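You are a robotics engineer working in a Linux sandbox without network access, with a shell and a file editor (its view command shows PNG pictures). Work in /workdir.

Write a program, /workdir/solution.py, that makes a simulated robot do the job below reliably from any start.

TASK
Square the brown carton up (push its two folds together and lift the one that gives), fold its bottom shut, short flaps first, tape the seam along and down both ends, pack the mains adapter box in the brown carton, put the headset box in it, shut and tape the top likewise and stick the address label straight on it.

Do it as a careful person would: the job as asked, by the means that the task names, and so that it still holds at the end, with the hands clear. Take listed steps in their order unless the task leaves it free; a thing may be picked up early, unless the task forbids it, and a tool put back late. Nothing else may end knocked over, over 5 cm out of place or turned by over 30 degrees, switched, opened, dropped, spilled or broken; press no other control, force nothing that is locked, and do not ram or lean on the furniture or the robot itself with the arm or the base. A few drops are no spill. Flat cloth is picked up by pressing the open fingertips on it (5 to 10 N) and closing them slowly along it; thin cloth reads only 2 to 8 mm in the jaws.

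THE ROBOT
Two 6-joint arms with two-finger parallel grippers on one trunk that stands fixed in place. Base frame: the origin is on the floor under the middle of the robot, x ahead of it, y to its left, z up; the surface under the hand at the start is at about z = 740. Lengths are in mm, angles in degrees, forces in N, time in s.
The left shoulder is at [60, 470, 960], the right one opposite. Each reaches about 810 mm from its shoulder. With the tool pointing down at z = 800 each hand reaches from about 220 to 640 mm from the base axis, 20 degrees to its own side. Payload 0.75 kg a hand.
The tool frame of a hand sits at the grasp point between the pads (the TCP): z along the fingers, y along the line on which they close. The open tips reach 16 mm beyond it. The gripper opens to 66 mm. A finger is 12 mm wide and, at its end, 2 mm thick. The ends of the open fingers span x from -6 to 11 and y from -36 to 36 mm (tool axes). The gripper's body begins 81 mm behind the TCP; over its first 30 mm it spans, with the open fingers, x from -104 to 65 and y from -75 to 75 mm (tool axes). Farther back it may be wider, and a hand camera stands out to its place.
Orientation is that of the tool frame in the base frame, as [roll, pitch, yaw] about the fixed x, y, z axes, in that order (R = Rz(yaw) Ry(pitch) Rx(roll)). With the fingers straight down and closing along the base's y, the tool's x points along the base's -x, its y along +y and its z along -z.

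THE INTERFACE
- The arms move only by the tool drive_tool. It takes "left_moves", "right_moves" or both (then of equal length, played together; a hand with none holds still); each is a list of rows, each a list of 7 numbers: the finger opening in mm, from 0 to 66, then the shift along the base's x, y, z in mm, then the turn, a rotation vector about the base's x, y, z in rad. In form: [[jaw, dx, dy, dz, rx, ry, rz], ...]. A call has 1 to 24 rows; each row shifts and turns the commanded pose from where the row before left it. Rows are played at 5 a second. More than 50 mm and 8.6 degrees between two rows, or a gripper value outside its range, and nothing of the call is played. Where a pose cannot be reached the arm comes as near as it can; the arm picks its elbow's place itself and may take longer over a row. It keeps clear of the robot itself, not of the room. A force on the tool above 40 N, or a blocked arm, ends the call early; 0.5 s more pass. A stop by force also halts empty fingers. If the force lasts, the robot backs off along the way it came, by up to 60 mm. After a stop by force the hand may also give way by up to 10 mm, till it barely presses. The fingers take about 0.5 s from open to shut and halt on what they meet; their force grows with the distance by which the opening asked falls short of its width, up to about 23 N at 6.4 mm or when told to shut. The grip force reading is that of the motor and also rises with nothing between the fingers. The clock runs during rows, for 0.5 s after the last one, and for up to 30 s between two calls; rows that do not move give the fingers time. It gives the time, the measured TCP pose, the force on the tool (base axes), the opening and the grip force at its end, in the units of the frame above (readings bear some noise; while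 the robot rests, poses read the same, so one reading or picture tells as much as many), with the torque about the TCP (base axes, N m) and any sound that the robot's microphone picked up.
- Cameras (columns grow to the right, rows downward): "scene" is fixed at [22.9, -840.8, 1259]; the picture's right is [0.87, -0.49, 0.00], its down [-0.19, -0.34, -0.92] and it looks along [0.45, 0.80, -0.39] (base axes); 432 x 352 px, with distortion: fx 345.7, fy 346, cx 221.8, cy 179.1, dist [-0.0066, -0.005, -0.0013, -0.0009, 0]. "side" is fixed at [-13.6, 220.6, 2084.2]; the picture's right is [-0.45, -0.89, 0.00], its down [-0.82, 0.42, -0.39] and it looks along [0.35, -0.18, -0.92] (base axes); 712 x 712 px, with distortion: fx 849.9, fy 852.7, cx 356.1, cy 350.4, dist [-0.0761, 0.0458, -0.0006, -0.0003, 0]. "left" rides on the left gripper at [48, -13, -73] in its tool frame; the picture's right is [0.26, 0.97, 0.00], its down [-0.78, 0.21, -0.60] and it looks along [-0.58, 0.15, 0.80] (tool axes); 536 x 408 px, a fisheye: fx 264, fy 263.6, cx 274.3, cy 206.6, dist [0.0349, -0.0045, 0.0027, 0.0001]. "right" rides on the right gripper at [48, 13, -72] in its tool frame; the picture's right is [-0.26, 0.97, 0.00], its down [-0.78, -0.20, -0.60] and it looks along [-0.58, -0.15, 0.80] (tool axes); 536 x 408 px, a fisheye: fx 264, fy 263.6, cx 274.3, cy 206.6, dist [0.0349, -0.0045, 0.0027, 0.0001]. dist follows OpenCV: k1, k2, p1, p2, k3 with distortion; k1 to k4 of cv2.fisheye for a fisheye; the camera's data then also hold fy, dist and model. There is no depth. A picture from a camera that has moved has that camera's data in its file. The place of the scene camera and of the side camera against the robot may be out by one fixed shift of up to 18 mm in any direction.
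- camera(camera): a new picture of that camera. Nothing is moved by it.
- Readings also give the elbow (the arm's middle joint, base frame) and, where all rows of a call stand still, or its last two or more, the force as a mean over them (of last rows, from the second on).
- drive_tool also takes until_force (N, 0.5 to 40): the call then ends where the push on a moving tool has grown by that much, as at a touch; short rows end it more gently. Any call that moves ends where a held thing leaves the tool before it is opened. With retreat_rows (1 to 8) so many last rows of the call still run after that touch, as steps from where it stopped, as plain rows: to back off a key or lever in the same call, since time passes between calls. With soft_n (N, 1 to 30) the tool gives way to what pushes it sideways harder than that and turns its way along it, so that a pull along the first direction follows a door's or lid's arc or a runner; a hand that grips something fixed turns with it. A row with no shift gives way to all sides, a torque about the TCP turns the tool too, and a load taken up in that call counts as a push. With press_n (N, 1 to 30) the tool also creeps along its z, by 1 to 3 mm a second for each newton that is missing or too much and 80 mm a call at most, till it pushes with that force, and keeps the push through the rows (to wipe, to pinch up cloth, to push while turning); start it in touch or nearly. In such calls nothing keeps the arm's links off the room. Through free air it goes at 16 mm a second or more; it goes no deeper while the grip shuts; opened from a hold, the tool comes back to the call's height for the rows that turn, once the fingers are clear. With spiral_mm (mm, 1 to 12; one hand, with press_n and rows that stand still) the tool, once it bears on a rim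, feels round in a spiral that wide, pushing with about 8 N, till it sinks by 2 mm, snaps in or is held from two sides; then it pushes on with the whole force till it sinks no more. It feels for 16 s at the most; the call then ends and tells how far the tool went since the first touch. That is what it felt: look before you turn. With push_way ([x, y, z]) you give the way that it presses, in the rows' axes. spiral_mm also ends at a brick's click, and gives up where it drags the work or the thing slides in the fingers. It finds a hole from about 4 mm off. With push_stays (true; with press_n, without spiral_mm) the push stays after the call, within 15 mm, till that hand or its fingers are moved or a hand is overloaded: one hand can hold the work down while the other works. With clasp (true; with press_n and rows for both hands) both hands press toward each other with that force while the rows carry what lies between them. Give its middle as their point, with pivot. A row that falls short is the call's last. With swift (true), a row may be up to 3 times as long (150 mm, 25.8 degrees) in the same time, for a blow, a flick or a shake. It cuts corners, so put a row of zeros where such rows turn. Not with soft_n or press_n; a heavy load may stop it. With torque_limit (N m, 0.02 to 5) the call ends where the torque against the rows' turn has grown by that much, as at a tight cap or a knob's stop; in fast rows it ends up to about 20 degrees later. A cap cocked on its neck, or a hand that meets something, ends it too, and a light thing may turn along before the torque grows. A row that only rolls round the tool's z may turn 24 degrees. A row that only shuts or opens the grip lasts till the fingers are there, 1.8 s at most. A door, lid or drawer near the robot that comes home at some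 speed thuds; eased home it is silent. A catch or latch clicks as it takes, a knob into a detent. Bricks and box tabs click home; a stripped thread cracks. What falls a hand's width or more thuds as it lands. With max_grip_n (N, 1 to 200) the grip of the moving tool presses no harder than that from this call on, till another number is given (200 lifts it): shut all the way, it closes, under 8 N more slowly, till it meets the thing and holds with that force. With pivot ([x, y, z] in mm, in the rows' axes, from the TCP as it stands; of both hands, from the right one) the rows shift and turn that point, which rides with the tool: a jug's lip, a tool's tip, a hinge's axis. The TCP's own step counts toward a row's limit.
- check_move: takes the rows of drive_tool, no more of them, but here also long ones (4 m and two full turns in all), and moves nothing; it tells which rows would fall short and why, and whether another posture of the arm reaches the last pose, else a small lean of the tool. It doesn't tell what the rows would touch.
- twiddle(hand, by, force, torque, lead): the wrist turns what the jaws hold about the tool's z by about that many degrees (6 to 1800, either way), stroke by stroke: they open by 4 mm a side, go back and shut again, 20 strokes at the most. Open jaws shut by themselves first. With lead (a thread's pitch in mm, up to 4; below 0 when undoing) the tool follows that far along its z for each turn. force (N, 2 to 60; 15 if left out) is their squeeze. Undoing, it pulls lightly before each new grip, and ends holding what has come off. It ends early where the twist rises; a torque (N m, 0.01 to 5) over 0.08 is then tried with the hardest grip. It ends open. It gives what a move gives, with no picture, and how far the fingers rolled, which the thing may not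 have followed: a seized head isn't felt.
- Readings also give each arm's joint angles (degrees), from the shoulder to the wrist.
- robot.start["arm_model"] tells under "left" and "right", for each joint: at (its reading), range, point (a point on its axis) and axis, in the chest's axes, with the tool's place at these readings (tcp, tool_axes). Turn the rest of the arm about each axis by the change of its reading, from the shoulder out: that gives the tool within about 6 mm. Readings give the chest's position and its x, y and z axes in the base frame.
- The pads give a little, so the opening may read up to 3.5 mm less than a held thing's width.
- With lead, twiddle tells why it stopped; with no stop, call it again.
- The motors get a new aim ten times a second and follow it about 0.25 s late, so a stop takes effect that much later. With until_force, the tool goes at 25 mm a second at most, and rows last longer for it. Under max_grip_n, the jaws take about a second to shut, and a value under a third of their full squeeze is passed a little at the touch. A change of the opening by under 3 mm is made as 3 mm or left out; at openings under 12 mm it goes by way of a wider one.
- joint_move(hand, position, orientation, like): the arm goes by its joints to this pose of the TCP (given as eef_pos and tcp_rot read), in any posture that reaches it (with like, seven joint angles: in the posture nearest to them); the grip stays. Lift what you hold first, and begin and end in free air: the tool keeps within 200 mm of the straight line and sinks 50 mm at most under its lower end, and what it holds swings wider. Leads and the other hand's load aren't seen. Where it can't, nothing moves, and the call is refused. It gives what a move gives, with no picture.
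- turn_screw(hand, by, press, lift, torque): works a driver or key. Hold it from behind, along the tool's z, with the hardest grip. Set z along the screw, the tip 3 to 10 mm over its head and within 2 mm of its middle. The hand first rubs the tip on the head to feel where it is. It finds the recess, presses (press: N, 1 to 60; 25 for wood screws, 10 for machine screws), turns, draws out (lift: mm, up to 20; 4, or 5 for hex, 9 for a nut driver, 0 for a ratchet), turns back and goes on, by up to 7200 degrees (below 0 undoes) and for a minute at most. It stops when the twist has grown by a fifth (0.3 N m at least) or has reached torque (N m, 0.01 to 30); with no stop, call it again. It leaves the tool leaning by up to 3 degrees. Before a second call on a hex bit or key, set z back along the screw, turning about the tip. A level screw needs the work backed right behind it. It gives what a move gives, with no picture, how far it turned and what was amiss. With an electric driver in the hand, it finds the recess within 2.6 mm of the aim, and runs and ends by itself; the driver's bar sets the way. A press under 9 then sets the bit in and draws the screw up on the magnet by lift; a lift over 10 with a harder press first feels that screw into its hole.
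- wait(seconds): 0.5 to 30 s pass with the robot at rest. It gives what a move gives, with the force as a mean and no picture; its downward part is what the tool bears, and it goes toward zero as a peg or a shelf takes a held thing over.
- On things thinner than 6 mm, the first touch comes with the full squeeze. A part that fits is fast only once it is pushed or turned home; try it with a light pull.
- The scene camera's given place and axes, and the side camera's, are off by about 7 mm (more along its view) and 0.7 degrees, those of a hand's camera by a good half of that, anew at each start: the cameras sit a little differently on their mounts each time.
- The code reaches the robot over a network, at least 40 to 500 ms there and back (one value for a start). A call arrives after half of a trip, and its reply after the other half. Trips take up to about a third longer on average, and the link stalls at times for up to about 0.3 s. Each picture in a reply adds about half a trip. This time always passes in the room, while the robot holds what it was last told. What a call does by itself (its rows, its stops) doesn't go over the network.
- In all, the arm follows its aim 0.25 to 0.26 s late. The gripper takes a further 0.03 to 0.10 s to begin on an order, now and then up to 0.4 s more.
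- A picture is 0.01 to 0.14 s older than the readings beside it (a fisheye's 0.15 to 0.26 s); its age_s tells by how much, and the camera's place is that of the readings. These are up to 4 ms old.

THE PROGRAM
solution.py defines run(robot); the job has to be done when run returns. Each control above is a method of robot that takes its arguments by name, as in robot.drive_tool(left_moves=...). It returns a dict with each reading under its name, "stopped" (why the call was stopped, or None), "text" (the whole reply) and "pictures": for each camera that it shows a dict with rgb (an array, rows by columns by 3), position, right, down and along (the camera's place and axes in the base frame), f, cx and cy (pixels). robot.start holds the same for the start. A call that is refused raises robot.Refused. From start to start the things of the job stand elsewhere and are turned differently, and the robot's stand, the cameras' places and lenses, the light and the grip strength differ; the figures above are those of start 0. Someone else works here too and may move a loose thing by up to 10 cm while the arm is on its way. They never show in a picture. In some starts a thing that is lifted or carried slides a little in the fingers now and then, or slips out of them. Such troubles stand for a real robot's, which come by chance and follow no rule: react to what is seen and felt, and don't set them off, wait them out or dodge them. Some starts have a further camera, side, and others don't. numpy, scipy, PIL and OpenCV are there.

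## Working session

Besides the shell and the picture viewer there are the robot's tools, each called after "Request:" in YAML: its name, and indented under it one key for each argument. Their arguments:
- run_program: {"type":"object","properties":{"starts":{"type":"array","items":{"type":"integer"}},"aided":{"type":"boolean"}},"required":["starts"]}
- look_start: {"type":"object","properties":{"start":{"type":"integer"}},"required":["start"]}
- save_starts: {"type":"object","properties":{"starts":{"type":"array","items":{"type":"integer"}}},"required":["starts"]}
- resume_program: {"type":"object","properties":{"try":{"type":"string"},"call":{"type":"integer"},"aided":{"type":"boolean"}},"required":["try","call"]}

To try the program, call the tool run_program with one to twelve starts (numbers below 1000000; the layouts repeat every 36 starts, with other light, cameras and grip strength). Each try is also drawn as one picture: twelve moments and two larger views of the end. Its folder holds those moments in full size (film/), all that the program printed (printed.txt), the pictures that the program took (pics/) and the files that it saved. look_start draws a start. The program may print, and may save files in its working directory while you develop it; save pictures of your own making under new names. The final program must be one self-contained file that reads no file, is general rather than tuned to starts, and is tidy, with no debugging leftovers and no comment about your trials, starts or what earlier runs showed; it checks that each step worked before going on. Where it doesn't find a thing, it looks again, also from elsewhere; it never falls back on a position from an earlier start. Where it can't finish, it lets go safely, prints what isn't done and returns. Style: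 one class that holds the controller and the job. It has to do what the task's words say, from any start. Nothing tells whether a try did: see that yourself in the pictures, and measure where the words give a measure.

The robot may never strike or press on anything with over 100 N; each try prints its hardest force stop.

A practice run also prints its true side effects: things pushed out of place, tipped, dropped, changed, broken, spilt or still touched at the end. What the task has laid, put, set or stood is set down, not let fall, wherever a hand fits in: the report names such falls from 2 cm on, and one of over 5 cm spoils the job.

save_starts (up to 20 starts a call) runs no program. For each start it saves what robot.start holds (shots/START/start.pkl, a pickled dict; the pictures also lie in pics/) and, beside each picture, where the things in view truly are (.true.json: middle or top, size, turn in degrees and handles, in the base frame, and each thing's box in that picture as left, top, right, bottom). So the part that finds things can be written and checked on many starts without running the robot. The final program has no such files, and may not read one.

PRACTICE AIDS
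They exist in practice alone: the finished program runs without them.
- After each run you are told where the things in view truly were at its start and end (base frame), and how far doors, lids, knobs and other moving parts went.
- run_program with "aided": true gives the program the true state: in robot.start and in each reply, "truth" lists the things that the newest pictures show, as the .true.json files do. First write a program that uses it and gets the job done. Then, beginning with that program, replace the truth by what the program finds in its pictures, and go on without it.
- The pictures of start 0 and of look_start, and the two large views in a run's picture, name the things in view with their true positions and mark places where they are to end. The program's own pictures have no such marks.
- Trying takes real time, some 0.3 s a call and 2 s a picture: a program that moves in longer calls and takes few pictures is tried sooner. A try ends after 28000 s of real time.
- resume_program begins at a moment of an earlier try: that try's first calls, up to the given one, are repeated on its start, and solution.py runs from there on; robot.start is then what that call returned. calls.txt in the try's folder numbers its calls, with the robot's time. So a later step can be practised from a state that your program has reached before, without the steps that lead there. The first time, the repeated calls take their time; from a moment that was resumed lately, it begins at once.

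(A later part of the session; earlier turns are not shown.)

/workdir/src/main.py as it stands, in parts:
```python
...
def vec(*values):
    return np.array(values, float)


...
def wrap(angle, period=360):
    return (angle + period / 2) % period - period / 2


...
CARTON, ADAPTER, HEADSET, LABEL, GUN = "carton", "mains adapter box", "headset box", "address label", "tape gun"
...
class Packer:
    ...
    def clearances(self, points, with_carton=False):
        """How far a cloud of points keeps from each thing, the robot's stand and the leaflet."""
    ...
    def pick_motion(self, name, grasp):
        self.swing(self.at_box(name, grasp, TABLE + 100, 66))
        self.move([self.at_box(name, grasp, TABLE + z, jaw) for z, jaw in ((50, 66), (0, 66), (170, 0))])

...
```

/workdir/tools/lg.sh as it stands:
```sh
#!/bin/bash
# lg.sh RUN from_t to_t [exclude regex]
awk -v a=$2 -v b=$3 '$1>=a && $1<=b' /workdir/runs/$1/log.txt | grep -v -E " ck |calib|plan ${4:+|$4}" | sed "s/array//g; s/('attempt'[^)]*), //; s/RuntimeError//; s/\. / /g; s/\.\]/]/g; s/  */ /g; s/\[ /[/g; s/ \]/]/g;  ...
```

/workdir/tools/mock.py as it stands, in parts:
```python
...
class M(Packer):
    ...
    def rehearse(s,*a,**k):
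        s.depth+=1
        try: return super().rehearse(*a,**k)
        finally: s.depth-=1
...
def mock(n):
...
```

View /tmp/ends103.png

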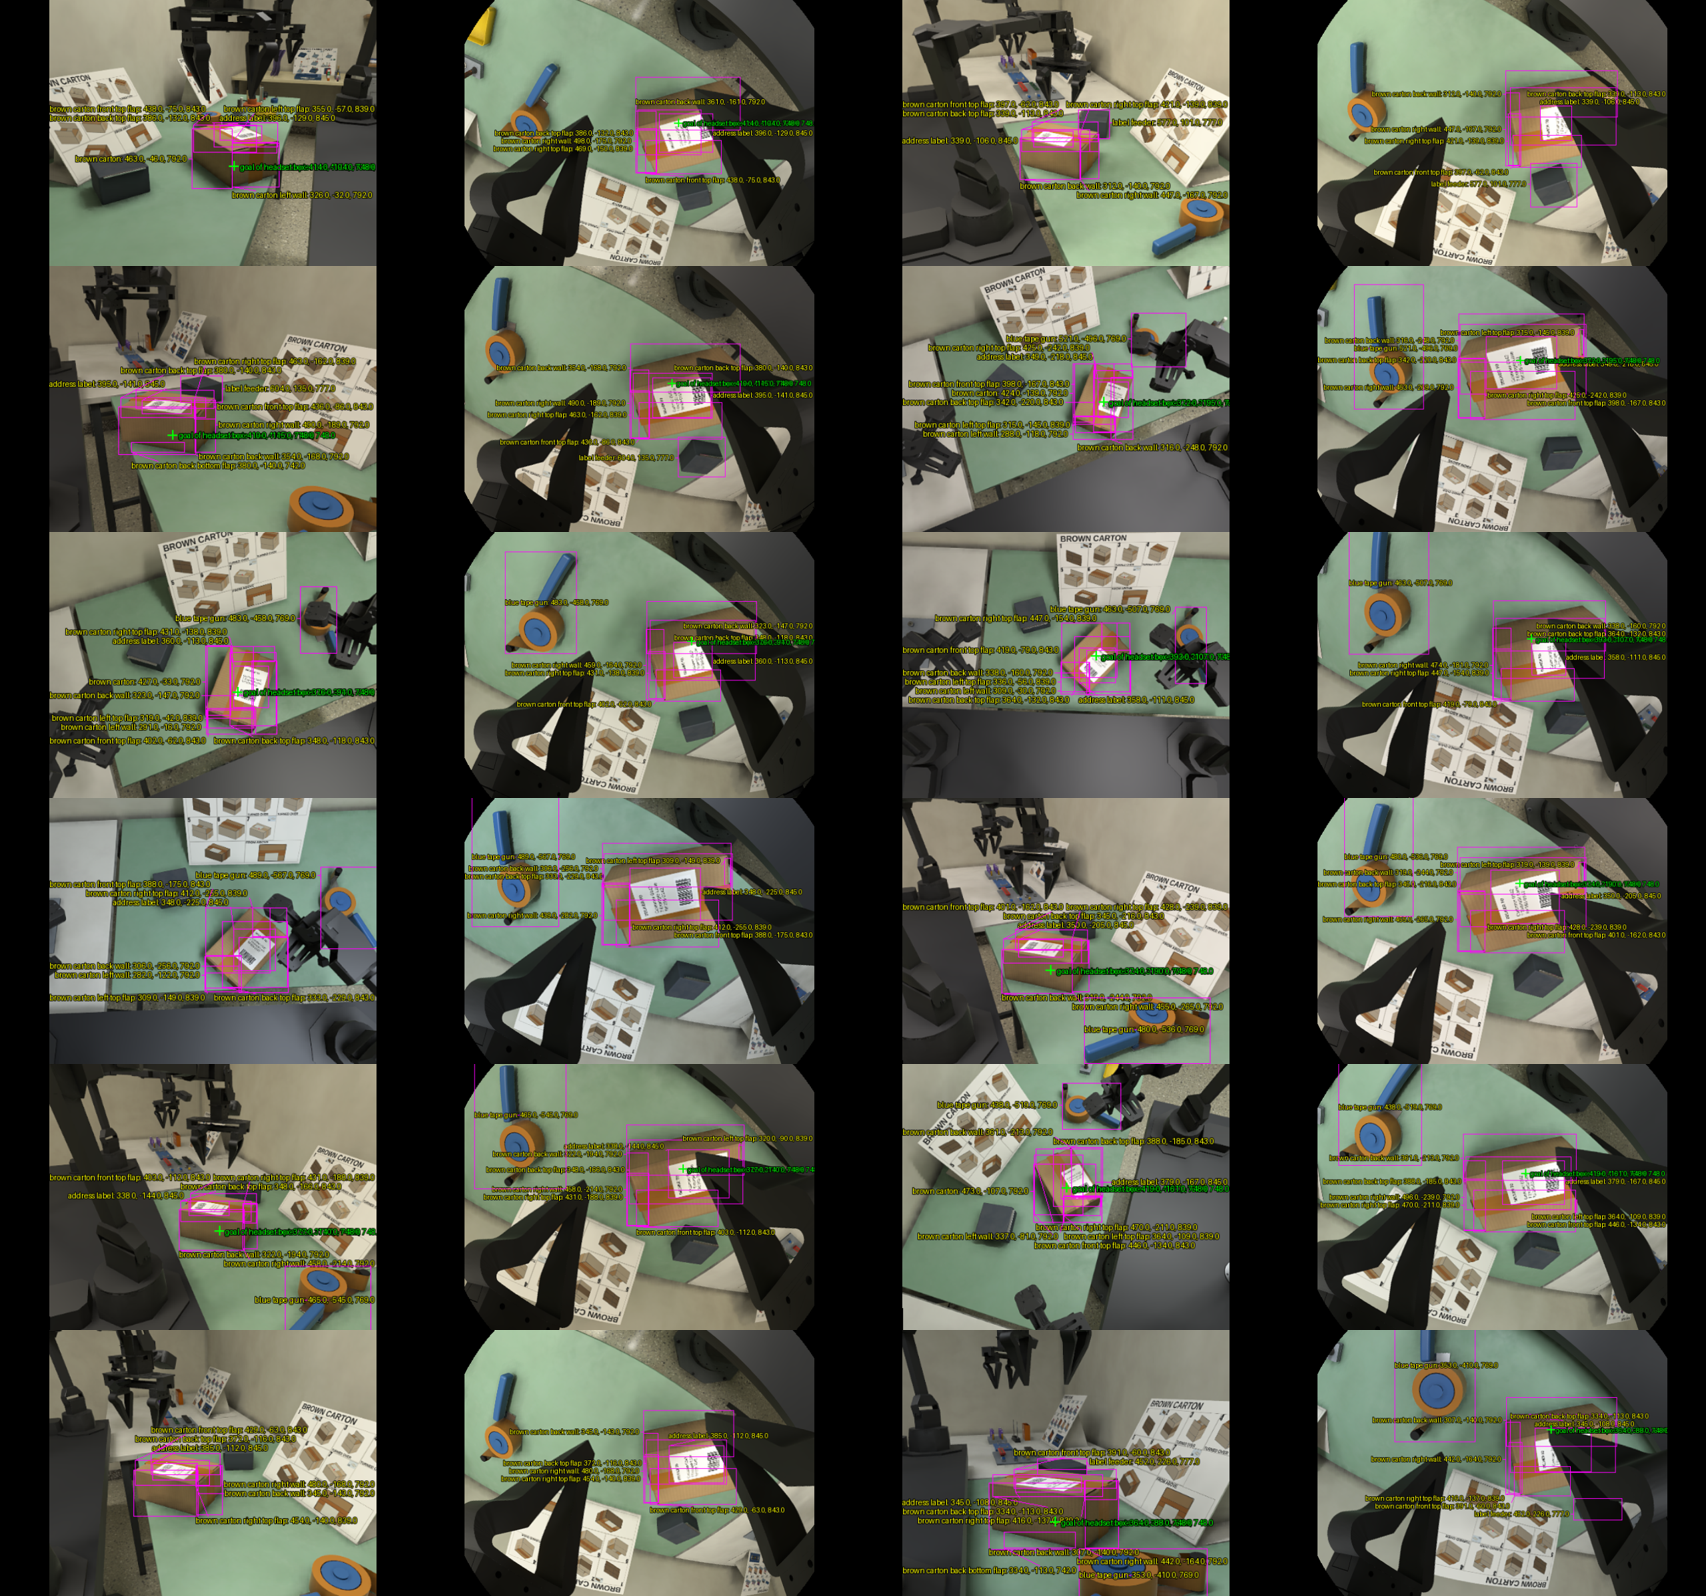

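```bash
cd /workdir && sed -n 1050,1096p src/main.py; bash tools/lg.sh 103_start274 288 392 | cut -c1-200
```

```text
    def fold_long_flaps(self):
        """The left hand bends each long flap over in a pinch, while the right keeps down first the short flaps
        and then the far one. The left hand ends astride the seam and holds them all shut."""
        def over_short_flaps(z, jaw, a, back=0, roll=16):
            axes = rot(Z, -4) @ rot(self.along, roll) @ frame(lean(-self.along, 34), -self.across)
            return self.pose(self.at(-a, 4, z), axes, jaw, part=TIP + Y * (jaw / 2 + 1) + back * Z)

        def on_far_flap(fold, up=0, force=0):
            return self.pose(self.on_long_flap(1, 50, fold, 50) + up * Z, frame(lean(-self.along, 20), -self.along), 0,
                             -force * Z)

        def on_near_flap(fold, up=0, force=0):
            point = self.on_long_flap(-1, -50, fold, 64 - fold / 5) - self.at(0, 0, 0)
            return self.astride_seam(-50, point[2] + up, force, b=point @ self.across + 29)

        def pinch(side, *stages, step=8):
            self.move([self.pinch_long_flap(side, *stage) for stage in stages], step=step)

        def take(side):
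            self.swing(self.pinch_long_flap(side, self.carton[5 + side], 36, max(self.carton[5 + side], 0), 0, 80))
            self.glance(["left"], long=4)
            fold, stages = self.carton[5 + side], [(36, 60), (36, 0)] + [(0, 0)] * 4
            pinch(side, *((fold, jaw, max(fold, 0), 0, back) for jaw, back in stages), step=15)
            self.expect(self.trial or self.gap("left") > 0.8, "a long flap is not between the fingers")

        def bend(side, *folds):
            now = self.carton[5 + side]
            pinch(side, *((fold, 0, min(fold + 4, 58), 1.5 + fold / 15) for fold in folds if fold > now))
            self.expect(self.trial or (self.lag("left")[2] > -11 and self.gap("left") < 8), "a long flap is jammed")

        near, far = self.carton[4:8:2]
        pinched = far < 38
        if pinched:
            take(1)
            if max(near, far) < 25:
                self.swing(right=over_short_flaps(110, 64, 52))
                self.move(right=over_short_flaps(50, 64, 60))
                self.move(right=[over_short_flaps(z, 64, a, 0, roll) for z, a, roll in
                                 ((25, 59, 16), (0, 55, 16), (-10, 52, 19), (-22, 48, 24))], step=8)
                bend(1, 10, 26, 42)
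                self.move(right=[over_short_flaps(-8, 50, 20, 8, 19), over_short_flaps(5, 50, 10, 80)], step=15)
                self.move(right=over_short_flaps(30, 50, -60, 120))
            else:
                bend(1, 10, 26, 42)
            bend(1, 54, 65)
            far = 65
        self.swing(right=on_far_flap(far, 80))
 289 look [367 -71 -43 90 0 56 -0 56] err [2.5 0.1 0] z866 lb52 rb52 lw90 fit (224, 0.84)
 292 L1083 l tip[-135 76 111] lag[-2 -1 3] F[8 -1 2] g36.1 
 293 glance take [364 -71 -42 89 -0 55 1 56] err [0.2 0.8 0.4] was [2.5 0.1 0] (63, 0.7) lb52 rb52 lw90
 297 L1083 l tip[-81 76 54] lag[-3 -2 1] F[-7 1 -1] g2.3 
 300 L1085 r tip[-26 9 92] lag[1 -2 0] F[-2 -9 -2] g65.8 
 301 L1086 r tip[-35 7 31] lag[3 0 1] F[1 1 3] g65.8 
 305 L1087 r tip[-44 15 -12] lag[24 -6 -27] F[-8 6 15] g63.2 
 307 L1089 l tip[-77 52 48] lag[-7 -11 -6] F[-8 8 11] g9.9 
 307 FAIL shut and tape the bottom ('a long flap is jammed') [('shut_and_tape', 1645), ('fold_long_flaps', 1089), ('bend', 1078), ('expect', 372)] call 160
 307 fail [371.8 -77 -38.6] z866 tilt 90 bb25 fb-10 lb85 rb81 ft5 lw91 
 309 FAIL recover ('a move was cut short (right hand out of reach, approached as far as the arm can)') [('recover', 1766), ('withdraw', 1749)] call 163
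 309 fail [367.9 -81 -38.6] z866 tilt 90 bb20 lb85 rb81 ft8 lw91 
 315 L1083 l tip[-139 67 125] lag[1 6 -10] F[-2 -1 2] g34.5 
 316 glance take [368 -83 -40 89 -2 55 2 56] err [0.2 -2.9 -1] was [-3.4 9.8 -3.6] (81, 0.72) bb10 lb82 rb80 ft6 lw91
 320 L1083 l tip[-84 71 67] lag[0 2 -12] F[-7 4 0] g2.5 
 325 L1085 r tip[3 5 85] lag[-27 2 7] F[-3 -8 -2] g64.2 
 326 L1086 r tip[-13 6 26] lag[-20 1 6] F[-2 1 4] g63.7 
 330 L1087 r tip[-4 15 -31] lag[-16 -5 -8] F[-2 7 10] g63.9 
 332 L1089 l tip[-77 49 67] lag[-7 -8 -25] F[-6 8 14] g8.7 
 332 FAIL shut and tape the bottom ('a long flap is jammed') [('shut_and_tape', 1645), ('fold_long_flaps', 1089), ('bend', 1078), ('expect', 372)] call 173
 332 fail [363 -96 -35.6] z866 tilt 90 bb8 lb53 rb121 bt-3 ft6 lw87 
 349 look [380 -140 -37 87 -2 57 8 56] err [1.8 0.4 -0.6] z866 bb7 lb52 rb87 lw87 fit (236, 0.95)
 351 L1083 l tip[-139 58 113] lag[1 2 0] F[2 0 3] g35.9 
 352 glance take [377 -140 -37 87 -1 57 8 56] err [-1.8 0.2 -0.3] was [1.8 0.4 -0.6] (74, 0.87) bb7 lb52 rb87 lw87
 356 L1083 l tip[-83 67 58] lag[-1 0 -3] F[-9 4 2] g2.3 
 358 L1085 r tip[-23 4 92] lag[-2 3 0] F[-4 -7 -2] g64.2 
 360 L1086 r tip[-33 6 31] lag[1 1 1] F[1 1 4] g64.2 
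 363 L1087 r tip[-28 14 -31] lag[7 -4 -8] F[-1 7 10] g64.4 
 365 L1089 l tip[-84 33 42] lag[0 7 0] F[-3 4 5] g2.5 
 368 L1090 r tip[56 -14 54] lag[-1 -1 1] F[0 0 -4] g50.1 
 369 L1091 r tip[149 -26 110] lag[-2 0 1] F[-6 -8 -3] g50.1 
 370 L1094 l tip[-84 26 27] lag[0 2 -2] F[-10 8 11] g2.5 
 374 L1096 r tip[48 30 106] lag[2 0 0] F[-4 -13 -4] g0.0 
 375 L1097 r tip[48 29 51] lag[2 1 0] F[5 13 1] g0.0 
 377 L1098 r tip[48 31 28] lag[2 0 0] F[1 0 13] g0.0 
 380 L1100 l tip[-132 -19 59] lag[1 3 -7] F[-8 11 -1] g14.3 
 381 L1101 r tip[45 26 4] lag[5 -1 1] F[-1 2 14] g0.0 
 386 L1105 l tip[-123 -74 124] lag[-1 1 0] F[-12 10 -6] g36.1 
 388 glance take [378 -145 -37 88 -1 90 91 90] err [-2.1 -1.4 0.2] was [-3.8 3.7 0.7] (150, 0.86) bb90 lb90 rb90 lw90
 391 L1105 l tip[-84 -76 54] lag[0 0 1] F[6 -7 10] g2.5 
```

```bash
cd /workdir && bash tools/lg.sh 103_start287 0 260 | cut -c1-230; sed -n 1350,1420p src/main.py; sed -n 1535,1590p src/main.py
```

```text
 33 find ADP [239 159.8 -79.1] err [1.8 0.6 -0.6] (98, 1.0)
 33 find HDS [332.9 234.3 83.5] err [3 0.9 -0.1] (51, 0.39)
 33 find address label [425.1 211.8 8.7] err [1.4 -1.9 0.1] (176, 0.81)
 33 find tape gun [351.9 -425.5 8.7] err [-1.8 -0.8 0.2] (274, 0.94)
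 33 opening [40 80 0 -25] {'mains': -16, 'heads': 24, 'addre': 19, 'tape ': 19, 'stand': 0}
 72 L1386 l tip[-306 74 118] lag[0 1 -1] F[1 0 2] g66.0 
 73 find ADP [239 159.5 -79.4] err [1.7 0.3 -1] (61, 1.0)
 74 L1388 l tip[-308 74 117] lag[2 1 0] F[-3 1 2] g66.0 
 76 L1390 l tip[-304 75 48] lag[-2 0 -1] F[2 1 2] g66.0 
 78 L1391 l tip[-305 75 17] lag[-1 0 0] F[3 1 7] g52.8 
 82 L1394 l tip[-305 72 186] lag[0 2 0] F[-1 0 -6] g52.8 
 82 take_box [309.4 -151.9 -63.4] z746  
 82 park ADP [360 340 -47]
 98 L1386 l tip[-348 185 115] lag[3 2 -1] F[-6 -2 0] g65.6 
 99 find HDS [332.5 234 83.1] err [2.7 0.5 -0.5] (58, 0.98)
 101 L1388 l tip[-347 185 115] lag[2 1 -1] F[-5 -1 1] g65.6 
 103 L1390 l tip[-338 189 59] lag[0 0 0] F[1 -2 3] g64.2 
 103 FAIL make room ('a move was cut short (stopped in row 3 (left hand): the force on the tool passed its limit at 40 N (the readings are from after the stop); the commanded pose is now the measured one)') [('
 103 fail [309.4 -151.9 -63.4] z746  
 118 look [310 -152 -64 2 2 3 -0 -2] err [0.2 0.2 -0.1] z746 fit (206, 0.92)
 118 opening [40 80 0 -25] {'heads': 23, 'addre': 19, 'tape ': 19, 'stand': 1}
 154 L1386 l tip[-321 157 114] lag[-2 1 0] F[7 1 -1] g66.0 
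 155 find HDS [333.2 234.7 83.7] err [3.4 1.3 0.1] (52, 0.96)
 157 L1388 l tip[-337 180 112] lag[0 2 2] F[-6 -2 -1] g66.0 
 159 L1390 l tip[-330 184 62] lag[0 0 0] F[-1 -2 3] g64.6 
 159 FAIL make room ('a move was cut short (stopped in row 3 (left hand): the force on the tool passed its limit at 44 N (the readings are from after the stop); the commanded pose is now the measured one)') [('
 159 fail [309.4 -151.9 -63.4] z746  
 178 look [310 -152 -64 2 2 3 0 -2] err [0.5 0.2 -0.1] z746 fit (216, 0.91)
 178 opening [40 80 0 -25] {'heads': 23, 'addre': 19, 'tape ': 19, 'stand': 1}
 212 L1386 l tip[-323 158 114] lag[0 1 0] F[6 0 -2] g65.6 
 213 find HDS [333.3 234.9 83.5] err [3.4 1.5 -0.1] (53, 1.0)
 215 L1388 l tip[-323 159 114] lag[-1 1 0] F[6 0 -3] g65.6 
 216 L1390 l tip[-313 174 43] lag[1 3 1] F[-6 -1 2] g65.6 
 219 L1391 l tip[-310 174 19] lag[-2 3 -5] F[-5 -3 16] g54.0 
 223 L1394 l tip[-335 140 183] lag[0 1 1] F[-1 1 -6] g54.2 
 223 take_box [309.4 -151.9 -63.4] z746  
 223 park HDS [260 320 -91]
 240 look [310 -152 -64 2 2 3 0 -2] err [0.3 0.3 -0.1] z746 fit (211, 0.93)
 240 opening [40 80 0 -25] {'addre': 19, 'tape ': 19, 'stand': 1}
 254 L897 l tip[-408 192 297] lag[-1 0 3] F[6 2 2] g66.0 | r tip[2 -1 109] lag[-2 1 -3] F[4 -6 0] g66.0 
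 257 L898 r tip[2 -4 14] lag[-2 4 2] F[3 -1 16] g66.0 
        self.both(pinch, [(0, 40), (0, 0), (0, 0), (0, 0)], step=15)
        self.both(pinch, [(15, 0, 0, 4), (30, 0, 0, 6), (42, 0, 0, 6), (30, 0, 0, 3), (16, 0), (16, 30), (16, 30)],
                  step=8)
        self.both(pinch, [(16, 30, 80)])
        self.assume(np.r_[self.carton[:4], -15, 0, -15, 0], UPRIGHT)

    def at_box(self, name, grasp, z, jaw, more=0):
        """The left hand across a box whose foot is at height z. The grasp is the box's place, the hand's
        roll away from what stands beside it, and how far behind its middle the box is held."""
        *middle, yaw, roll, behind = grasp
        ahead, tilt = heading(yaw), 15 * (name == ADAPTER) + more
        aside = max(0, z - TABLE - 30) * sin(roll) * heading(yaw - 90)
        point = vec(*middle, z + self.size(name)[2] - 18) - behind * ahead + aside
        return self.pose(point, rot(ahead, roll) @ frame(lean(ahead, tilt), -ahead), jaw, part=16 * Z)

    def pick_motion(self, name, grasp):
        self.swing(self.at_box(name, grasp, TABLE + 100, 66))
        self.move([self.at_box(name, grasp, TABLE + z, jaw) for z, jaw in ((50, 66), (0, 66), (170, 0))])

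    def box_grasp(self, name, behinds):
        """The grasp by which the hand takes a box most easily; not one that has gone wrong before."""
        def dislike(grasp):
            return (abs(wrap(grasp[2] + 40)) / 200 + abs(grasp[3]) / 3 + abs(grasp[4]) / 15
                    + 8 * sum(norm(grasp - failed) < 8 for failed in self.failed_grasps))

        grasps = [np.r_[self.things[name][:2], wrap(self.things[name][2] + turn), roll, behind]
                  for turn in (0, 180) for roll in (-18, -9, 0, 9, 18) for behind in behinds]
        return self.choose(grasps, lambda grasp: self.pick_motion(name, grasp), dislike, ignore=[name],
                           with_carton=True)[0]

    def pick_cost(self, name, **rehearsal):
        """How hard a box is to take for packing from where it lies beside the carton."""
        return self.rehearse(lambda: self.pick_motion(name, self.box_grasp(name, [BEHIND[name]])),
                             ignore=[name], with_carton=True, **rehearsal)[0]

    def take_box(self, name, behinds):
        self.close_in(name, "left", lambda: self.at_box(name, self.box_grasp(name, behinds), TABLE + 100, 66))
        grasp = self.box_grasp(name, behinds)
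        self.swing(self.at_box(name, grasp, TABLE + 100, 66))
        self.failed_grasps.append(grasp)
        self.move(self.at_box(name, grasp, TABLE + 30, 66))
        self.move([self.at_box(name, grasp, TABLE, jaw) for jaw in (66, 0, 0, 0)], step=10)
        self.expect(abs(self.gap("left") - self.size(name)[1]) < 8, f"the {name} is not between the fingers")
        self.held["left"], self.behind = name, grasp[4]
        self.move(self.at_box(name, grasp, TABLE + 170, 0), step=12)
        self.expect(self.gap("left") > 20, f"the {name} has not come up")
        self.failed_grasps.pop()

    def park_motion(self, name, place):
        grasp = np.r_[place, 0, self.behind]
        self.swing(self.at_box(name, grasp, TABLE + 130, 0))
        self.move(self.at_box(name, grasp, TABLE + 20, 0))
        self.move([self.at_box(name, grasp, TABLE, jaw) for jaw in (0, 66, 66)], step=8)
        self.held["left"] = None
        self.move(self.at_box(name, grasp, TABLE + 130, 66))

    def pack_motion(self, name):
        """Lower a held box between the flaps and set it down in its half of the carton."""
        def inside(a, z, jaw, more=0):
            grasp = np.r_[self.at(a, 0, 0)[:2], self.carton[2], 0, BEHIND[name]]
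            return self.at_box(name, grasp, TABLE + 7 + z, jaw, more)

        entry, end = (24, 48) if name == ADAPTER else (-48, -56)
        self.swing(inside(entry - 15, 205, 0, 15))
        self.move([inside(entry, 140, 0, 4), inside(entry, 45, 0)], step=15)
        self.move([inside(end, 45, 0), inside(end, 22, 0)], step=8)
        rest = 1 if self.lag("left")[2] > -7 else 32
        self.move([inside(end, rest, jaw) for jaw in (0, 66, 66)], step=8)
        self.held["left"] = None
        self.move([inside(end, 40, 66), inside(entry, 140, 66, 4), inside(entry - 15, 190, 66, 15)], step=15)

        closings = self.places(range(-220, 31, 25), range(-52, -35, 4))
        packings = self.places(range(-160, 81, 30), range(-106, -57, 8))
        rooms = [self.settle_on("bottom", closings, bottom, vec(370, -95, -48), vec(25, 25, 3), parking=PARKING),
                 self.settle_on("packing", packings, packing, vec(370, -40, -82), vec(30, 40, 8), parking=PARKING / 2),
                 self.plan_opening(parking=PARKING)]
        self.settle_on("top", closings, top, vec(370, -95, -48), vec(25, 25, 3), ignore=BOXES)
        return np.vstack(rooms + [self.plan_standing(self.plan["opening"][:3], parking=PARKING)])

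    def parking_place(self, name, room):
        """A bare part of the table, outside the given room, from which a box can be taken again, and its cost."""
        def is_free(place):
            foot = placed(grid(*[np.linspace(-0.5, 0.5, 4)] * 2, (0.5,)) * self.size(name), place, TABLE)
            cells = np.clip(np.round((foot[:, :2] - (XS[0], YS[0])) / 10), 0, (len(XS) - 1, len(YS) - 1)).astype(int)
            return (self.bare[tuple(cells.T)].all() and low.query(foot)[0].min() > ROOM + 8
                    and all(gap > 15 for other, gap in self.clearances(foot).items() if other != name))

        low = KDTree(np.minimum(room[room[:, 2] < TABLE + 36 + ROOM], (math.inf, math.inf, TABLE + 18)))
        places = filter(is_free, grid(XS[8:60:2], YS[80::2], range(-135, 91, 22)))
        return self.choose(places, lambda place: self.pick_motion(name, np.r_[place, 0, BEHIND[name]]),
                           lambda place: norm(place - (350, 300, -40)) / 70,
                           ignore=[name], with_carton=True, beside=self.plan["packing"])[:2]

    # ---------------------------------------------------------------- the job

    def park(self, name, place):
        self.swing(right=self.rest_pose("right"))
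        if self.held["left"] != name:
            self.take_box(name, (0, -12, 12, -24, 24))
        self.things[name] = place
        self.park_motion(name, place)

    def clear_the_way(self):
        for name, hand in ((ADAPTER, "left"), (HEADSET, "left"), (LABEL, "left"), (GUN, "right")):
            if name not in self.things:
                self.look_for(name, hand)
        room = self.make_plan()
        for name in sorted(BOXES, key=lambda name: name != self.held["left"]):
            clearance = -ROOM if self.held["left"] == name else self.clearances(room)[name]
            staying = max(0, ROOM - clearance, 30 - 4 * clearance) + self.pick_cost(name, beside=self.plan["packing"])
            if staying > PARKING:
                place, cost = self.parking_place(name, room)
                if cost < staying:
                    self.park(name, place)

    def open_carton(self):
        self.look_at_carton(skew=8, long=0.1, short=0.1)
        height, force = 2.6, 19
        for _ in range(4):
            if self.carton[3] > 14:
                return
            for _ in range(3):
                self.plan_opening()
                if not self.plan["opening"][:3].any():
                    break
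                self.drag_motion(self.plan["opening"][:3])
                self.look_at_carton(long=0.1, short=0.1)
```

```bash
cd /workdir && sed -n 252,284p src/main.py; sed -n 1590,1820p src/main.py
```

```text
        self.aim[hand], self.push[hand], self.drift[hand] = self.joints(hand), np.zeros(6), np.zeros(6)
        self.sent[hand] = self.tool(hand, self.aim[hand] - self.offset[hand])
        self.goal[hand] = self.pose(*self.tool(hand), self.jaw[hand], part=NOUGHT)

    def anchor(self, hand, waypoint):
        """Go to a pose in free air by an absolute move, from which later rows are counted."""
        q = self.solve(hand, *waypoint[:3], self.aim[hand])[0]
        position, axes = self.sent[hand] = self.command(hand, q, np.zeros(6))
        self.goal[hand], read = waypoint, q - self.offset[hand]
        self.note(self.robot.joint_move(
            hand=hand, position=position.tolist(), like=np.insert(read, 2, 0).tolist(),
            orientation=Rotation.from_matrix(axes).as_euler("xyz", degrees=True).tolist()))

    def play(self, paths, **options):
        """Drive the hands through lists of (joint angles, jaw, push)."""
        for first in range(0, max(map(len, paths.values())), 24):
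            rows = {hand + "_moves": [self.row(hand, *point) for point in path[first:first + 24]]
                    for hand, path in paths.items()}
            self.note(self.robot.drive_tool(**rows, **options))
            trouble = self.reading["stopped"] or next((key for key in self.reading if "out of reach" in key), None)
            if trouble:
                for hand in HANDS:
                    self.resync(hand)
                    if hand in paths and "left the tool" in trouble:
                        self.held[hand] = None
                raise RuntimeError(f"a move was cut short ({trouble})")

    def row(self, hand, q, jaw, push):
        position, axes = self.command(hand, q, push)
        was_position, was_axes = self.sent[hand]
        shift, turn = position - was_position, rotvec(axes @ was_axes.T)
        shift, turn = unit(shift) * min(norm(shift), 49.5), unit(turn) * min(norm(turn), 0.149)
        self.sent[hand] = was_position + shift, Rotation.from_rotvec(turn).as_matrix() @ was_axes
                self.look_at_carton(long=0.1, short=0.1)
            shrink = self.push_folds(self.plan["opening"][3], height, force)
            height, force = (max(0.7, height - 0.8), 19) if shrink > 16 else (height + 0.9 if height < 4 else 1.5, 22)
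            self.look_at_carton(skew=10, long=1, short=1)
        self.expect(self.carton[3] > 14, "the walls have not parted")

    def stand_carton(self):
        if self.top is None:
            if self.carton[3] <= 14:
                self.open_carton()
            self.plan_standing(0)
            self.swing(self.rest_pose("left"))
            self.stand_motion(self.fold_grasp(), self.plan["standing"])
        self.look_at_carton(skew=8)

    def square_carton(self):
        self.square_motion(self.plan["bottom"])
        self.look_at_carton(skew=10)
        self.expect(self.carton[3] > 60, "the carton does not stay open")

    def shut_short_flaps(self, place):
        self.fold_short_flaps(place)
        self.look_at_carton(skew=5, long=4, short=12)
        self.expect(min(self.carton[5::2]) > 40, "a short flap does not stay in")

    def tape_tint(self, views, points):
        """How much more orange the carton is at each of some points than to both sides of it."""
        tints = []
        for view in views:
            orange = cv2.blur(view["hue"][0] - view["hue"][1], (3, 3))
            card = np.where(self.colour(view, "card") > 0.5, orange, np.nan).astype(np.float32)
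            pixels = np.array([self.project(points + b * self.across, self.eye(view)) for b in (0, 45, -45)])
            seen = cv2.remap(card, pixels.astype(np.float32), None, cv2.INTER_NEAREST, borderValue=np.nan)
            tints.append(seen[0] - np.fmin(seen[1], seen[2]))
        return np.fmax.reduce(tints)

    def inspect_tape(self):
        """Look at both ends. Gives the tape's tint along the seam and down the left and right end."""
        self.swing(*(self.viewpoint(hand, self.at(80 * SIDE[hand], 0, -15), self.carton[2] + turn, 50, 330)
                     for hand, turn in zip(HANDS, (0, 150))))
        views = self.snap(*HANDS)
        carton, agree, share = self.fit_carton(views, long=6, short=0.1)
        self.expect(agree > 80 and share > 0.7, "the taped carton does not look as it should")
        self.assume(carton, self.top)
        seam = self.tape_tint(views, np.array([self.at(a, 0, 5) for a in range(-100, 101, 10)]))
        return [seam] + [self.tape_tint([view], np.array([self.at(side * 113.5, 0, -z) for z in range(5, 86, 5)]))
                         for view, side in zip(views, (-1, 1))]

    def is_taped(self):
        seam, *ends = self.inspect_tape()
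        return (min(self.carton[4::2]) > 72 and (seam > 0.2).sum() >= 19
                and all((end[:8] > 0.2).sum() >= 7 for end in ends))

    def shut_and_tape(self):
        if self.top not in self.taped or not self.is_taped():
            self.fold_long_flaps()
            self.look_at_carton(["right"], long=8, short=0.1)
            self.expect(min(self.carton[4::2]) > 72, "a long flap is not down")
            self.take_gun()
            self.swing(right=self.roller(200, 20, 85))
            self.measure_grip()
            self.tape_motion()
            self.taped.add(self.top)
            self.put_gun_back()
            self.expect(self.is_taped(), "the tape does not run along the seam and down both ends")
        if self.gun_astray:
            self.take_gun()
            self.put_gun_back()
            self.expect(not self.gun_astray, "the tape gun is not back in its place")

    def turn_over(self):
        if self.top == SLEEVE:
            self.carry_motion(self.plan["packing"])
            self.look_at_carton(short=0.1)
            self.flip_motion()
        self.look_at_carton()

    def open_mouth(self):
        self.splay_motion()
        self.look_at_carton(long=10)

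    def is_packed(self, name):
        self.swing(self.viewpoint("left", self.at(0, 0, -60), self.carton[2], 10, 330))
        middles = self.blobs(self.snap("left"), BOXES[name][0], TABLE + 40, 1000, 12000)
        axes = rot(Z, self.carton[2])[:2, :2]
        return any((np.abs((middle - self.carton[:2]) @ axes) < (100, 65)).all() for middle in middles)

    def pack(self, name):
        self.swing(right=self.rest_pose("right"))
        if self.held["left"] != name:
            if self.is_packed(name):
                return
            self.take_box(name, [BEHIND[name]])
        self.pack_motion(name)
        self.expect(self.is_packed(name), f"the {name} is not in the carton")
        del self.things[name]
        self.look_at_carton(long=5)

    def label_grasp(self):
        """The twist and pitch of the pinch with which the label is best pulled and laid, and what that costs."""
        laying = {twist: self.rehearse(lambda: self.lay_label(twist))[0] for twist in range(-40, 41, 10)}
        return self.choose(grid(laying, (15, 22, 29, 36)), self.pull_label,
                           lambda grasp: laying[grasp[0]] + abs(grasp[0]) / 5 + (grasp[1] - 15) / 3,
                           ignore=[LABEL], with_carton=True)

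    def make_room_for_label(self):
        """Carry the carton aside if it stands in the way of the hand that fetches the label."""
        def motion(place):
            if place is not here:
                self.trial["cost"] += 5
                self.carry_motion(place)
            self.assume(self.carton, self.top)
            self.trial["cost"] += self.label_grasp()[1]

        here = self.carton[:3]
        self.settle_on("labelling", [here, *self.places(range(-240, 1, 40), (-60, -45))], motion, here, vec(40, 40, 15))
        if self.plan["labelling"] is not here:
            self.carry_motion(self.plan["labelling"])
            self.look_at_carton(long=1, short=0.1)

    def label_on_carton(self):
        """Where the label lies on the carton, as (a, b, turn), if it does."""
        views = self.look_at_carton(long=1, short=0.1)
        place = self.find(LABEL, views, np.r_[self.at(-10, -30, 0)[:2], self.carton[2]], TABLE + UPRIGHT + 5 - LABEL_Z)
        if place is not None:
            a, b, turn = (place - self.carton[:3]) @ rot(Z, self.carton[2])
            if abs(a) < 100 and abs(b) < 65:
                return a, b, wrap(turn, 180)
        return None

    def stick_label(self):
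        if not self.label_pulled:
            self.make_room_for_label()
        self.swing(right=self.rest_pose("right"))
        if not self.label_pulled:
            self.close_in(LABEL, "left", lambda: self.at_feeder(self.label_grasp()[0], 60, 65, 66))
            self.plan["label"] = self.label_grasp()[0]
            self.pull_label(self.plan["label"])
        laid = self.held["left"] == LABEL
        if laid:
            self.lay_label(self.plan["label"][0])
        place = self.label_on_carton()
        self.label_pulled = place is not None
        self.expect(place is not None, "the label is not on the carton")
        if not laid:
            self.swing(right=self.finger_on_top(*place[:2], 110))
            self.press_label(*place[:2])
        self.expect(abs(place[2]) < 8, "the label is askew")

    def withdraw(self):
        """After trouble: set the carton down, let go of all but a part or the gun, and lift the hands clear."""
        bearers = [hand for hand in HANDS if self.held[hand] == CARTON]
        for _ in range(16):
            if not bearers or any(self.lag(hand)[2] < -8 or self.fingertip(hand)[2] < TABLE + 25 for hand in bearers):
                break
            self.move(**{hand: (self.goal[hand][0] - 12 * Z, *self.goal[hand][1:]) for hand in bearers})
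        for hand in HANDS:
            if self.held[hand] == CARTON or (self.held[hand] != LABEL and self.gap(hand) < 10):
                self.held[hand] = None
        self.move(*([self.shifted(hand, NOUGHT, 0 if self.held[hand] else min(66, self.gap(hand) + 25))] * 2
                    for hand in HANDS))
        with contextlib.suppress(RuntimeError):
            self.move(*(self.shifted(hand, -35 * self.tool(hand)[1][:, 2]) for hand in HANDS), step=15)
        crowded = norm(self.fingertip("left") - self.fingertip("right")) < 300
        for hand in sorted(HANDS, key=lambda hand: -self.fingertip(hand)[2]):
            lowest = min(self.fingertip(hand)[2], self.hand_points(hand, self.aim[hand], 0)[:, 2].min() + 60)
            with contextlib.suppress(RuntimeError):
                self.move(**{hand: self.shifted(hand, max(0, 1000 - lowest) * Z)}, step=15)
                self.move(**{hand: self.shifted(hand, -120 * crowded * SIDE[hand] * Y)}, step=15)
        for hand in HANDS:
            self.anchor(hand, self.goal[hand])
        if self.held["right"] == GUN:
            self.put_gun_back()
        self.grip = None

    def recover(self):
        self.withdraw()
        if self.plan and not self.held["left"]:
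            self.look_at_carton(skew=10, long=15, short=15 if max(self.carton[4::2]) < 25 else 0.1)

    def finish(self):
        if self.held["left"] in BOXES:
            room = np.vstack([part for _, part in self.carton_shape(self.carton)])
            self.park(self.held["left"], self.parking_place(self.held["left"], room)[0])
        if self.held["left"] == LABEL:
            self.swing(self.at_feeder(self.plan["label"], 0, 100, 0))
            self.move([self.at_feeder(self.plan["label"], back, 8, jaw) for back, jaw in ((0, 0), (0, 12), (50, 12))],
                      step=8)
        self.swing(*map(self.rest_pose, HANDS))

    def attempt(self, name, step):
        try:
            step()
            return True
        except (RuntimeError, ValueError, LookupError, self.robot.Refused) as trouble:
            print(f"Could not {name}: {trouble}.")
            return False

    def steps(self):
        return [("look over the table", self.survey),
                ("make room", self.clear_the_way),
                ("open the carton", self.open_carton),
                ("stand it up", self.stand_carton),
                ("square it", self.square_carton),
                ("fold the short bottom flaps", lambda: self.shut_short_flaps(self.plan["bottom"])),
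                ("shut and tape the bottom", self.shut_and_tape),
                ("turn the carton over", self.turn_over),
                ("spread its top flaps", self.open_mouth),
                (f"pack the {ADAPTER}", lambda: self.pack(ADAPTER)),
                (f"pack the {HEADSET}", lambda: self.pack(HEADSET)),
                ("fold the short top flaps", lambda: self.shut_short_flaps(self.plan["top"])),
                ("shut and tape the top", self.shut_and_tape),
                ("stick the label on", self.stick_label)]

    def run(self):
        """Do the steps in order; a step that fails is tried again after a new look."""
        steps, failures = self.steps(), 0
        while steps and failures < 5:
            if self.attempt(*steps[0]):
                steps, failures = steps[1:], 0
            else:
                failures += 1
                self.attempt("recover", self.recover)
        self.attempt("withdraw the hands", self.finish)
        print("Not done: " + "; ".join(name for name, _ in steps) + "." if steps else "The job is done.")


def run(robot):
    Packer(robot).run()
```

```bash
cd /workdir && cat tools/mock.py | head -60; sed -n 85,135p src/main.py; grep -n "FAIL\|force" runs/09[4678]_start*/log.txt 2>/dev/null | grep -i "force on" | cut -c1-160
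```

```text
"""offline rehearsal of the plan on the 36 layouts"""
import sys; sys.path.insert(0,'/workdir/tools')
from rep import *
LOUD=os.environ.get('LOUD'); LAY=pickle.load(open('/workdir/tools/layouts.pkl','rb'))
class M(Packer):
    loud=False
    def imagine(s,hand,w,like):
        if s.loud and s.depth==1:
            q,sl=s.solve(hand,*w[:3],like); st=sl+max(0,6-s.margin(hand,q))+.7*max(0,11-abs(q[4])); r={n[:9]:round(r) for n,r in s.clearances(s.hand_points(hand,q,w[3])).items() if r<(3 if n=='stand' else 15) and n not in BOXES}
            if st>2 or r: print('   ',[(f.name,f.lineno) for f in traceback.extract_stack() if f.filename.endswith('main.py') and f.name not in('move','swing','both','push','roll')][-1],hand,q.round(),'slack',sl,r)
        super().imagine(hand,w,like)
    depth=0
    def rehearse(s,*a,**k):
        s.depth+=1
        try: return super().rehearse(*a,**k)
        finally: s.depth-=1
    def choose(s,options,motion,dislike=lambda o:0,**k):
        o,c,p=super().choose(options,motion,dislike,**k)
        if s.trial is None:
            s.loud=LOUD; s.rehearse(lambda:motion(o),**k); s.loud=False; own=c-dislike(o)
            s.out.append('%s%s%s'%(motion.__qualname__.split('.')[1][5:7] if 'motion' in motion.__name__ else motion.__name__[:2].replace('<l','P'),','.join('%.0f'%x for x in np.ravel(o)),' !%.0f%s'%(own,{n[:4]:round(r) for n,r in s.clearances(p).items() if r<(3 if n=='stand' else 15) and n not in BOXES} or '') if own>4.5 else ''))
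        return o,c,p
    def take_box(s,name,behind): g=s.box_grasp(name,behind); s.out[-1]="TAKE"+name[0]+s.out[-1]
    def park_motion(s,*a): pass
    def play(s,*a,**k): pass
def mock(n):
    st=pickle.load(open('/workdir/shots/%d/start.pkl'%n,'rb'))
    class R: start=st; Refused=RuntimeError
    s=M(R()); s.out=[]; L=LAY[n]; T={k.replace('brown ',''):v for k,v in L['T'].items()}; s.edge=L['edge']; s.things=true_things(T); f=true_flat(T); s.assume(np.r_[f,2],None)
    if GUN not in s.things: s.things[GUN]=vec(s.edge+240,L["end"]-850,10)
    s.backdrop=np.where(abs(YS-f[1])<230,s.edge+430,1000.)
    c=(grid(XS,YS)-f[:2])@rot(Z,f[2])[:2,:2]
    s.bare=(XS[:,None]>s.edge)&(YS<L['end']-5)&(XS[:,None]<np.minimum(s.backdrop,s.edge+560))&~(np.abs(c)<(190,130)).all(1).reshape(len(XS),-1)
    return s
if __name__=='__main__':
    for n in map(int,sys.argv[1:]) if sys.argv[1:] else range(36):
        s=mock(n); t=time.process_time()
        try: s.clear_the_way()
        except RuntimeError as e: s.out.append('FAIL '+str(e)[:20])
        print(n,'%.0fs'%(time.process_time()-t),' '.join(s.out).replace("'",''),flush=True)
HANDS = ("left", "right")
SIDE = {"left": -1, "right": 1}

# The arms: geometry, joint ranges and how far the soft joints give (degrees per N m).
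SHOULDER = {"left": vec(60, 470, 960), "right": vec(60, -470, 960)}
UPPER_ARM, FOREARM, TOOL, REACH = 305.94, 300, 199.7, 599
LOWEST, HIGHEST = vec(-175, -104, 2, -175, -105, -175), vec(175, 70, 178, 175, 126, 175)
COMPLIANCE = vec(0.6, 0.4, 0.35, 0.7, 0.7, 2.5)

# The hand, in its tool frame.
TIP, CORNER = vec(5, 0, 16), vec(8.7, 0, 16)
FINGER = np.array([(x, y, z) for xs, y, z in (((-1, 11), 2, 16), ((-8, 14), 7, 0), ((-16, 18), 13, -20),
                                              ((-32, -5, 22), 24, -52)) for x in xs], float)
FINGER_END = np.vstack([grid((-1, 8.7), (33, 34.1), (16,)), grid((-7.6, 16.8), (33, 46.9), (-20,))])
BODY = np.vstack([grid((-36, 22), range(-75, 76, 30), (-81, -111)), grid((-104, -70), (-22, 22), (-88, -125)),
                  grid((65,), (-26, 0, 26), (-70, -98)), disc(0, 0, 46, -150)[::3],
                  grid((-28, 28), (-28, 28), (-215,))])

# Pictures are redrawn as by a pinhole camera; WOBBLE is how far a camera may be from where it is reckoned.
PICTURE, FOCAL, CENTRE = (720, 520), 240, vec(360, 260)
WOBBLE = vec(2.5, 2.5, 2.5, 0.35, 0.35, 0.35)

# Planning: the cells of the table's map, the room to keep from things, and the cost of parking a box.
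XS, YS = np.arange(100, 900, 10), np.arange(-800, 560, 10)
ROOM, PARKING = 18, 4

# The things. The carton's upper hinges are at SLEEVE while it stands on open flaps, else at UPRIGHT.
TABLE, SLEEVE, UPRIGHT = 740, 916, 842
CARTON, ADAPTER, HEADSET, LABEL, GUN = "carton", "mains adapter box", "headset box", "address label", "tape gun"
BOXES = {ADAPTER: ("teal", vec(100, 54, 36)), HEADSET: ("pink", vec(85, 52, 32))}
BEHIND = {ADAPTER: 21, HEADSET: -26}  # Each is packed by the end that comes to lie in the carton's middle.
LABEL_Z, GUN_Z, GUN_WEIGHT = 815, 769, 4.3
HELD_LABEL = grid((-90, 0, 90), (-45, 45), (60, 125))  # Where in the tool frame a pinched label may droop to.
ROLLER, NOSE = vec(141, -51, 0), vec(153, -14, -29)
HANDLE, HUB, TAPE_ROLL = grid((-152, -25), (-26, -7), (-15, 15)), disc(35, 10, 35, 24.5), disc(35, 10, 53, -24, 24)
# For each way that the gun may lie, rolled about its length: how its nose rises, its height and what shows of it.
GUN_STANCES = {0: (0, GUN_Z, [("blue", HANDLE), ("blue", HUB)]),
               -90: (19.5, 789, [("blue", HANDLE), ("card", TAPE_ROLL)]),
               90: (7, 786, [("blue", HANDLE), ("card", TAPE_ROLL)]),
               270: (-49.5, 827, [("blue", HANDLE), ("card", TAPE_ROLL)]),
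               180: (3, 767, [("blue", np.minimum(HANDLE, (-45, 0, 15))), ("blue", HUB[HUB[:, 1] > 20] * (1, 1, -1))])}
ROLLS = {ADAPTER: (0, 90), HEADSET: (0, 90), LABEL: (0,), GUN: tuple(GUN_STANCES)}
GUN_BODY = np.vstack([disc(35, 10, 53, -27, 27)[::3], grid((100, 153), (-63, -20), (-29, 29))])
# Room that each thing takes: middle, half sizes, corner radius and height, in its own frame.
SOLIDS = {LABEL: [(26, 0, 59, 60, 0, 75), (0, 0, 57, 38, 0, 77)],
          GUN: [(-88, -16, 66, 11, 0, 46), (35, 10, 0, 0, 53, 60), (110, -35, 43, 28, 0, 58)]}


class Packer:
    """The controller and the job."""

runs/094_start107/log.txt:21:  87 FAIL make room RuntimeError('a move was cut short (stopped in row 3 (left hand): the force on the tool passed its limit at 50 
runs/096_start163/log.txt:34: 120 FAIL open the carton RuntimeError('a move was cut short (stopped in row 3 (right hand): the force on the tool passed its limit
runs/096_start179/log.txt:21:  87 FAIL make room RuntimeError('a move was cut short (stopped in row 3 (left hand): the force on the tool passed its limit at 41 
runs/096_start179/log.txt:31: 138 FAIL make room RuntimeError('a move was cut short (stopped in row 4 (left hand): the force on the tool passed its limit at 56 
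runs/097_start215/log.txt:21:  95 FAIL make room RuntimeError('a move was cut short (stopped in row 3 (left hand): the force on the tool passed its limit at 40 
runs/097_start215/log.txt:30: 149 FAIL make room RuntimeError('a move was cut short (stopped in row 3 (left hand): the force on the tool passed its limit at 64 
```

```bash
cd /workdir && cat > /tmp/t7.py <<'E'
import sys; sys.path.insert(0,'/workdir/tools')
from mock import *
s=mock(35)
print({k:v.round() for k,v in s.things.items()})
s.things[ADAPTER]=vec(360,340,-47)
name=HEADSET
rows=[]
for turn in (0,180):
  for roll in (-27,-18,-9,0,9,18,27):
    for behind in (0,-12,12,-24,24):
        g=np.r_[s.things[name][:2],wrap(s.things[name][2]+turn),roll,behind]
        c,p=s.rehearse(lambda:s.pick_motion(name,g),ignore=[name],with_carton=True)
        if p is not None: rows.append((c+abs(wrap(g[2]+40))/200+abs(roll)/3+abs(behind)/15,c,g.round(),{k[:5]:round(v) for k,v in s.clearances(p,True).items() if v<18 and k!=name}))
for r in sorted(rows,key=lambda r:r[0])[:14]: print(r)
print()
for r in sorted(rows,key=lambda r:r[1])[:8]: print(r)
E
timeout 200 python3 /tmp/t7.py; ls runs/103_start287/ runs/103_start287/film | head -30; grep -n "" runs/103_start287/calls.txt | sed -n 38,50p | cut -c1-200
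```

```text
{'mains adapter box': array([240., 166., 102.]), 'headset box': array([332., 241., -96.]), 'address label': array([426., 221.,   9.]), 'tape gun': array([ 416., -414.,   10.])}
(np.float64(22.92410473776058), np.float64(12.044104737760577), array([332., 241., -96.,  27., -24.]), {'addre': 6})
(np.float64(22.947954098065324), np.float64(14.727954098065325), array([332., 241.,  84., -18.,  24.]), {'addre': 3})
(np.float64(23.125592188445033), np.float64(15.24559218844503), array([332., 241., -96.,  18., -24.]), {'addre': 3})
(np.float64(23.143605195401328), np.float64(19.863605195401327), array([332., 241., -96.,   9.,   0.]), {'addre': -2})
(np.float64(25.11771858157436), np.float64(17.697718581574357), array([332., 241.,  84., -18., -12.]), {'addre': 0})
(np.float64(25.229933427873203), np.float64(15.1499334278732), array([332., 241., -96.,  27., -12.]), {'addre': 3})
(np.float64(25.253780797314306), np.float64(17.833780797314304), array([332., 241.,  84., -18.,  12.]), {'addre': 0})
(np.float64(25.431418887693408), np.float64(18.351418887693406), array([332., 241., -96.,  18., -12.]), {'addre': 0})
(np.float64(25.680078863649374), np.float64(25.060078863649373), array([332., 241.,  84.,   0.,   0.]), {'addre': -7})
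(np.float64(25.811759210891474), np.float64(19.531759210891472), array([332., 241., -96.,  18.,   0.]), {'addre': -2})
(np.float64(25.857716954039397), np.float64(25.577716954039396), array([332., 241., -96.,   0.,   0.]), {'addre': -8})
(np.float64(25.94690451043984), np.float64(19.32690451043984), array([332., 241.,  84., -18.,   0.]), {'addre': -1})
(np.float64(26.599067454137256), np.float64(22.179067454137254), array([332., 241.,  84.,  -9., -12.]), {'addre': -4})
(np.float64(26.61174042945893), np.float64(19.531740429458928), array([332., 241., -96.,  18.,  12.]), {'addre': -2})

(np.float64(22.92410473776058), np.float64(12.044104737760577), array([332., 241., -96.,  27., -24.]), {'addre': 6})
(np.float64(22.947954098065324), np.float64(14.727954098065325), array([332., 241.,  84., -18.,  24.]), {'addre': 3})
(np.float64(25.229933427873203), np.float64(15.1499334278732), array([332., 241., -96.,  27., -12.]), {'addre': 3})
(np.float64(23.125592188445033), np.float64(15.24559218844503), array([332., 241., -96.,  18., -24.]), {'addre': 3})
(np.float64(27.51996772630398), np.float64(16.63996772630398), array([332., 241., -96.,  27.,  24.]), {'mains': 15, 'addre': 5})
(np.float64(25.11771858157436), np.float64(17.697718581574357), array([332., 241.,  84., -18., -12.]), {'addre': 0})
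(np.float64(25.253780797314306), np.float64(17.833780797314304), array([332., 241.,  84., -18.,  12.]), {'addre': 0})
(np.float64(28.335761830235906), np.float64(18.255761830235905), array([332., 241., -96.,  27.,  12.]), {'addre': 0})
runs/103_start287/:
calls.txt
ck_0.pkl
ck_1.pkl
ck_10.pkl
ck_11.pkl
ck_12.pkl
ck_13.pkl
ck_2.pkl
ck_3.pkl
ck_4.pkl
ck_5.pkl
ck_6.pkl
ck_7.pkl
ck_8.pkl
ck_9.pkl
film
film.png
log.txt
pics
printed.txt
s033_take_box_scene.jpg
s044_fail_scene.jpg
s045_fail_side.jpg
s064_fail_scene.jpg
s065_fail_side.jpg
s086_take_box_scene.jpg
s296_take_box_scene.jpg
s320_take_box_scene.jpg
solution.py
38:38 93.8 s drive_tool
39:39 95.6 s drive_tool
40:40 98.1 s drive_tool
41:41 99.4 s wait
42:42 99.7 s camera
43:43 101.0 s drive_tool
44:44 102.7 s drive_tool
45:45 103.1 s camera
46:46 103.6 s camera
47:47 104.9 s drive_tool
48:48 106.4 s drive_tool
49:49 107.5 s drive_tool
50:50 108.5 s drive_tool
```

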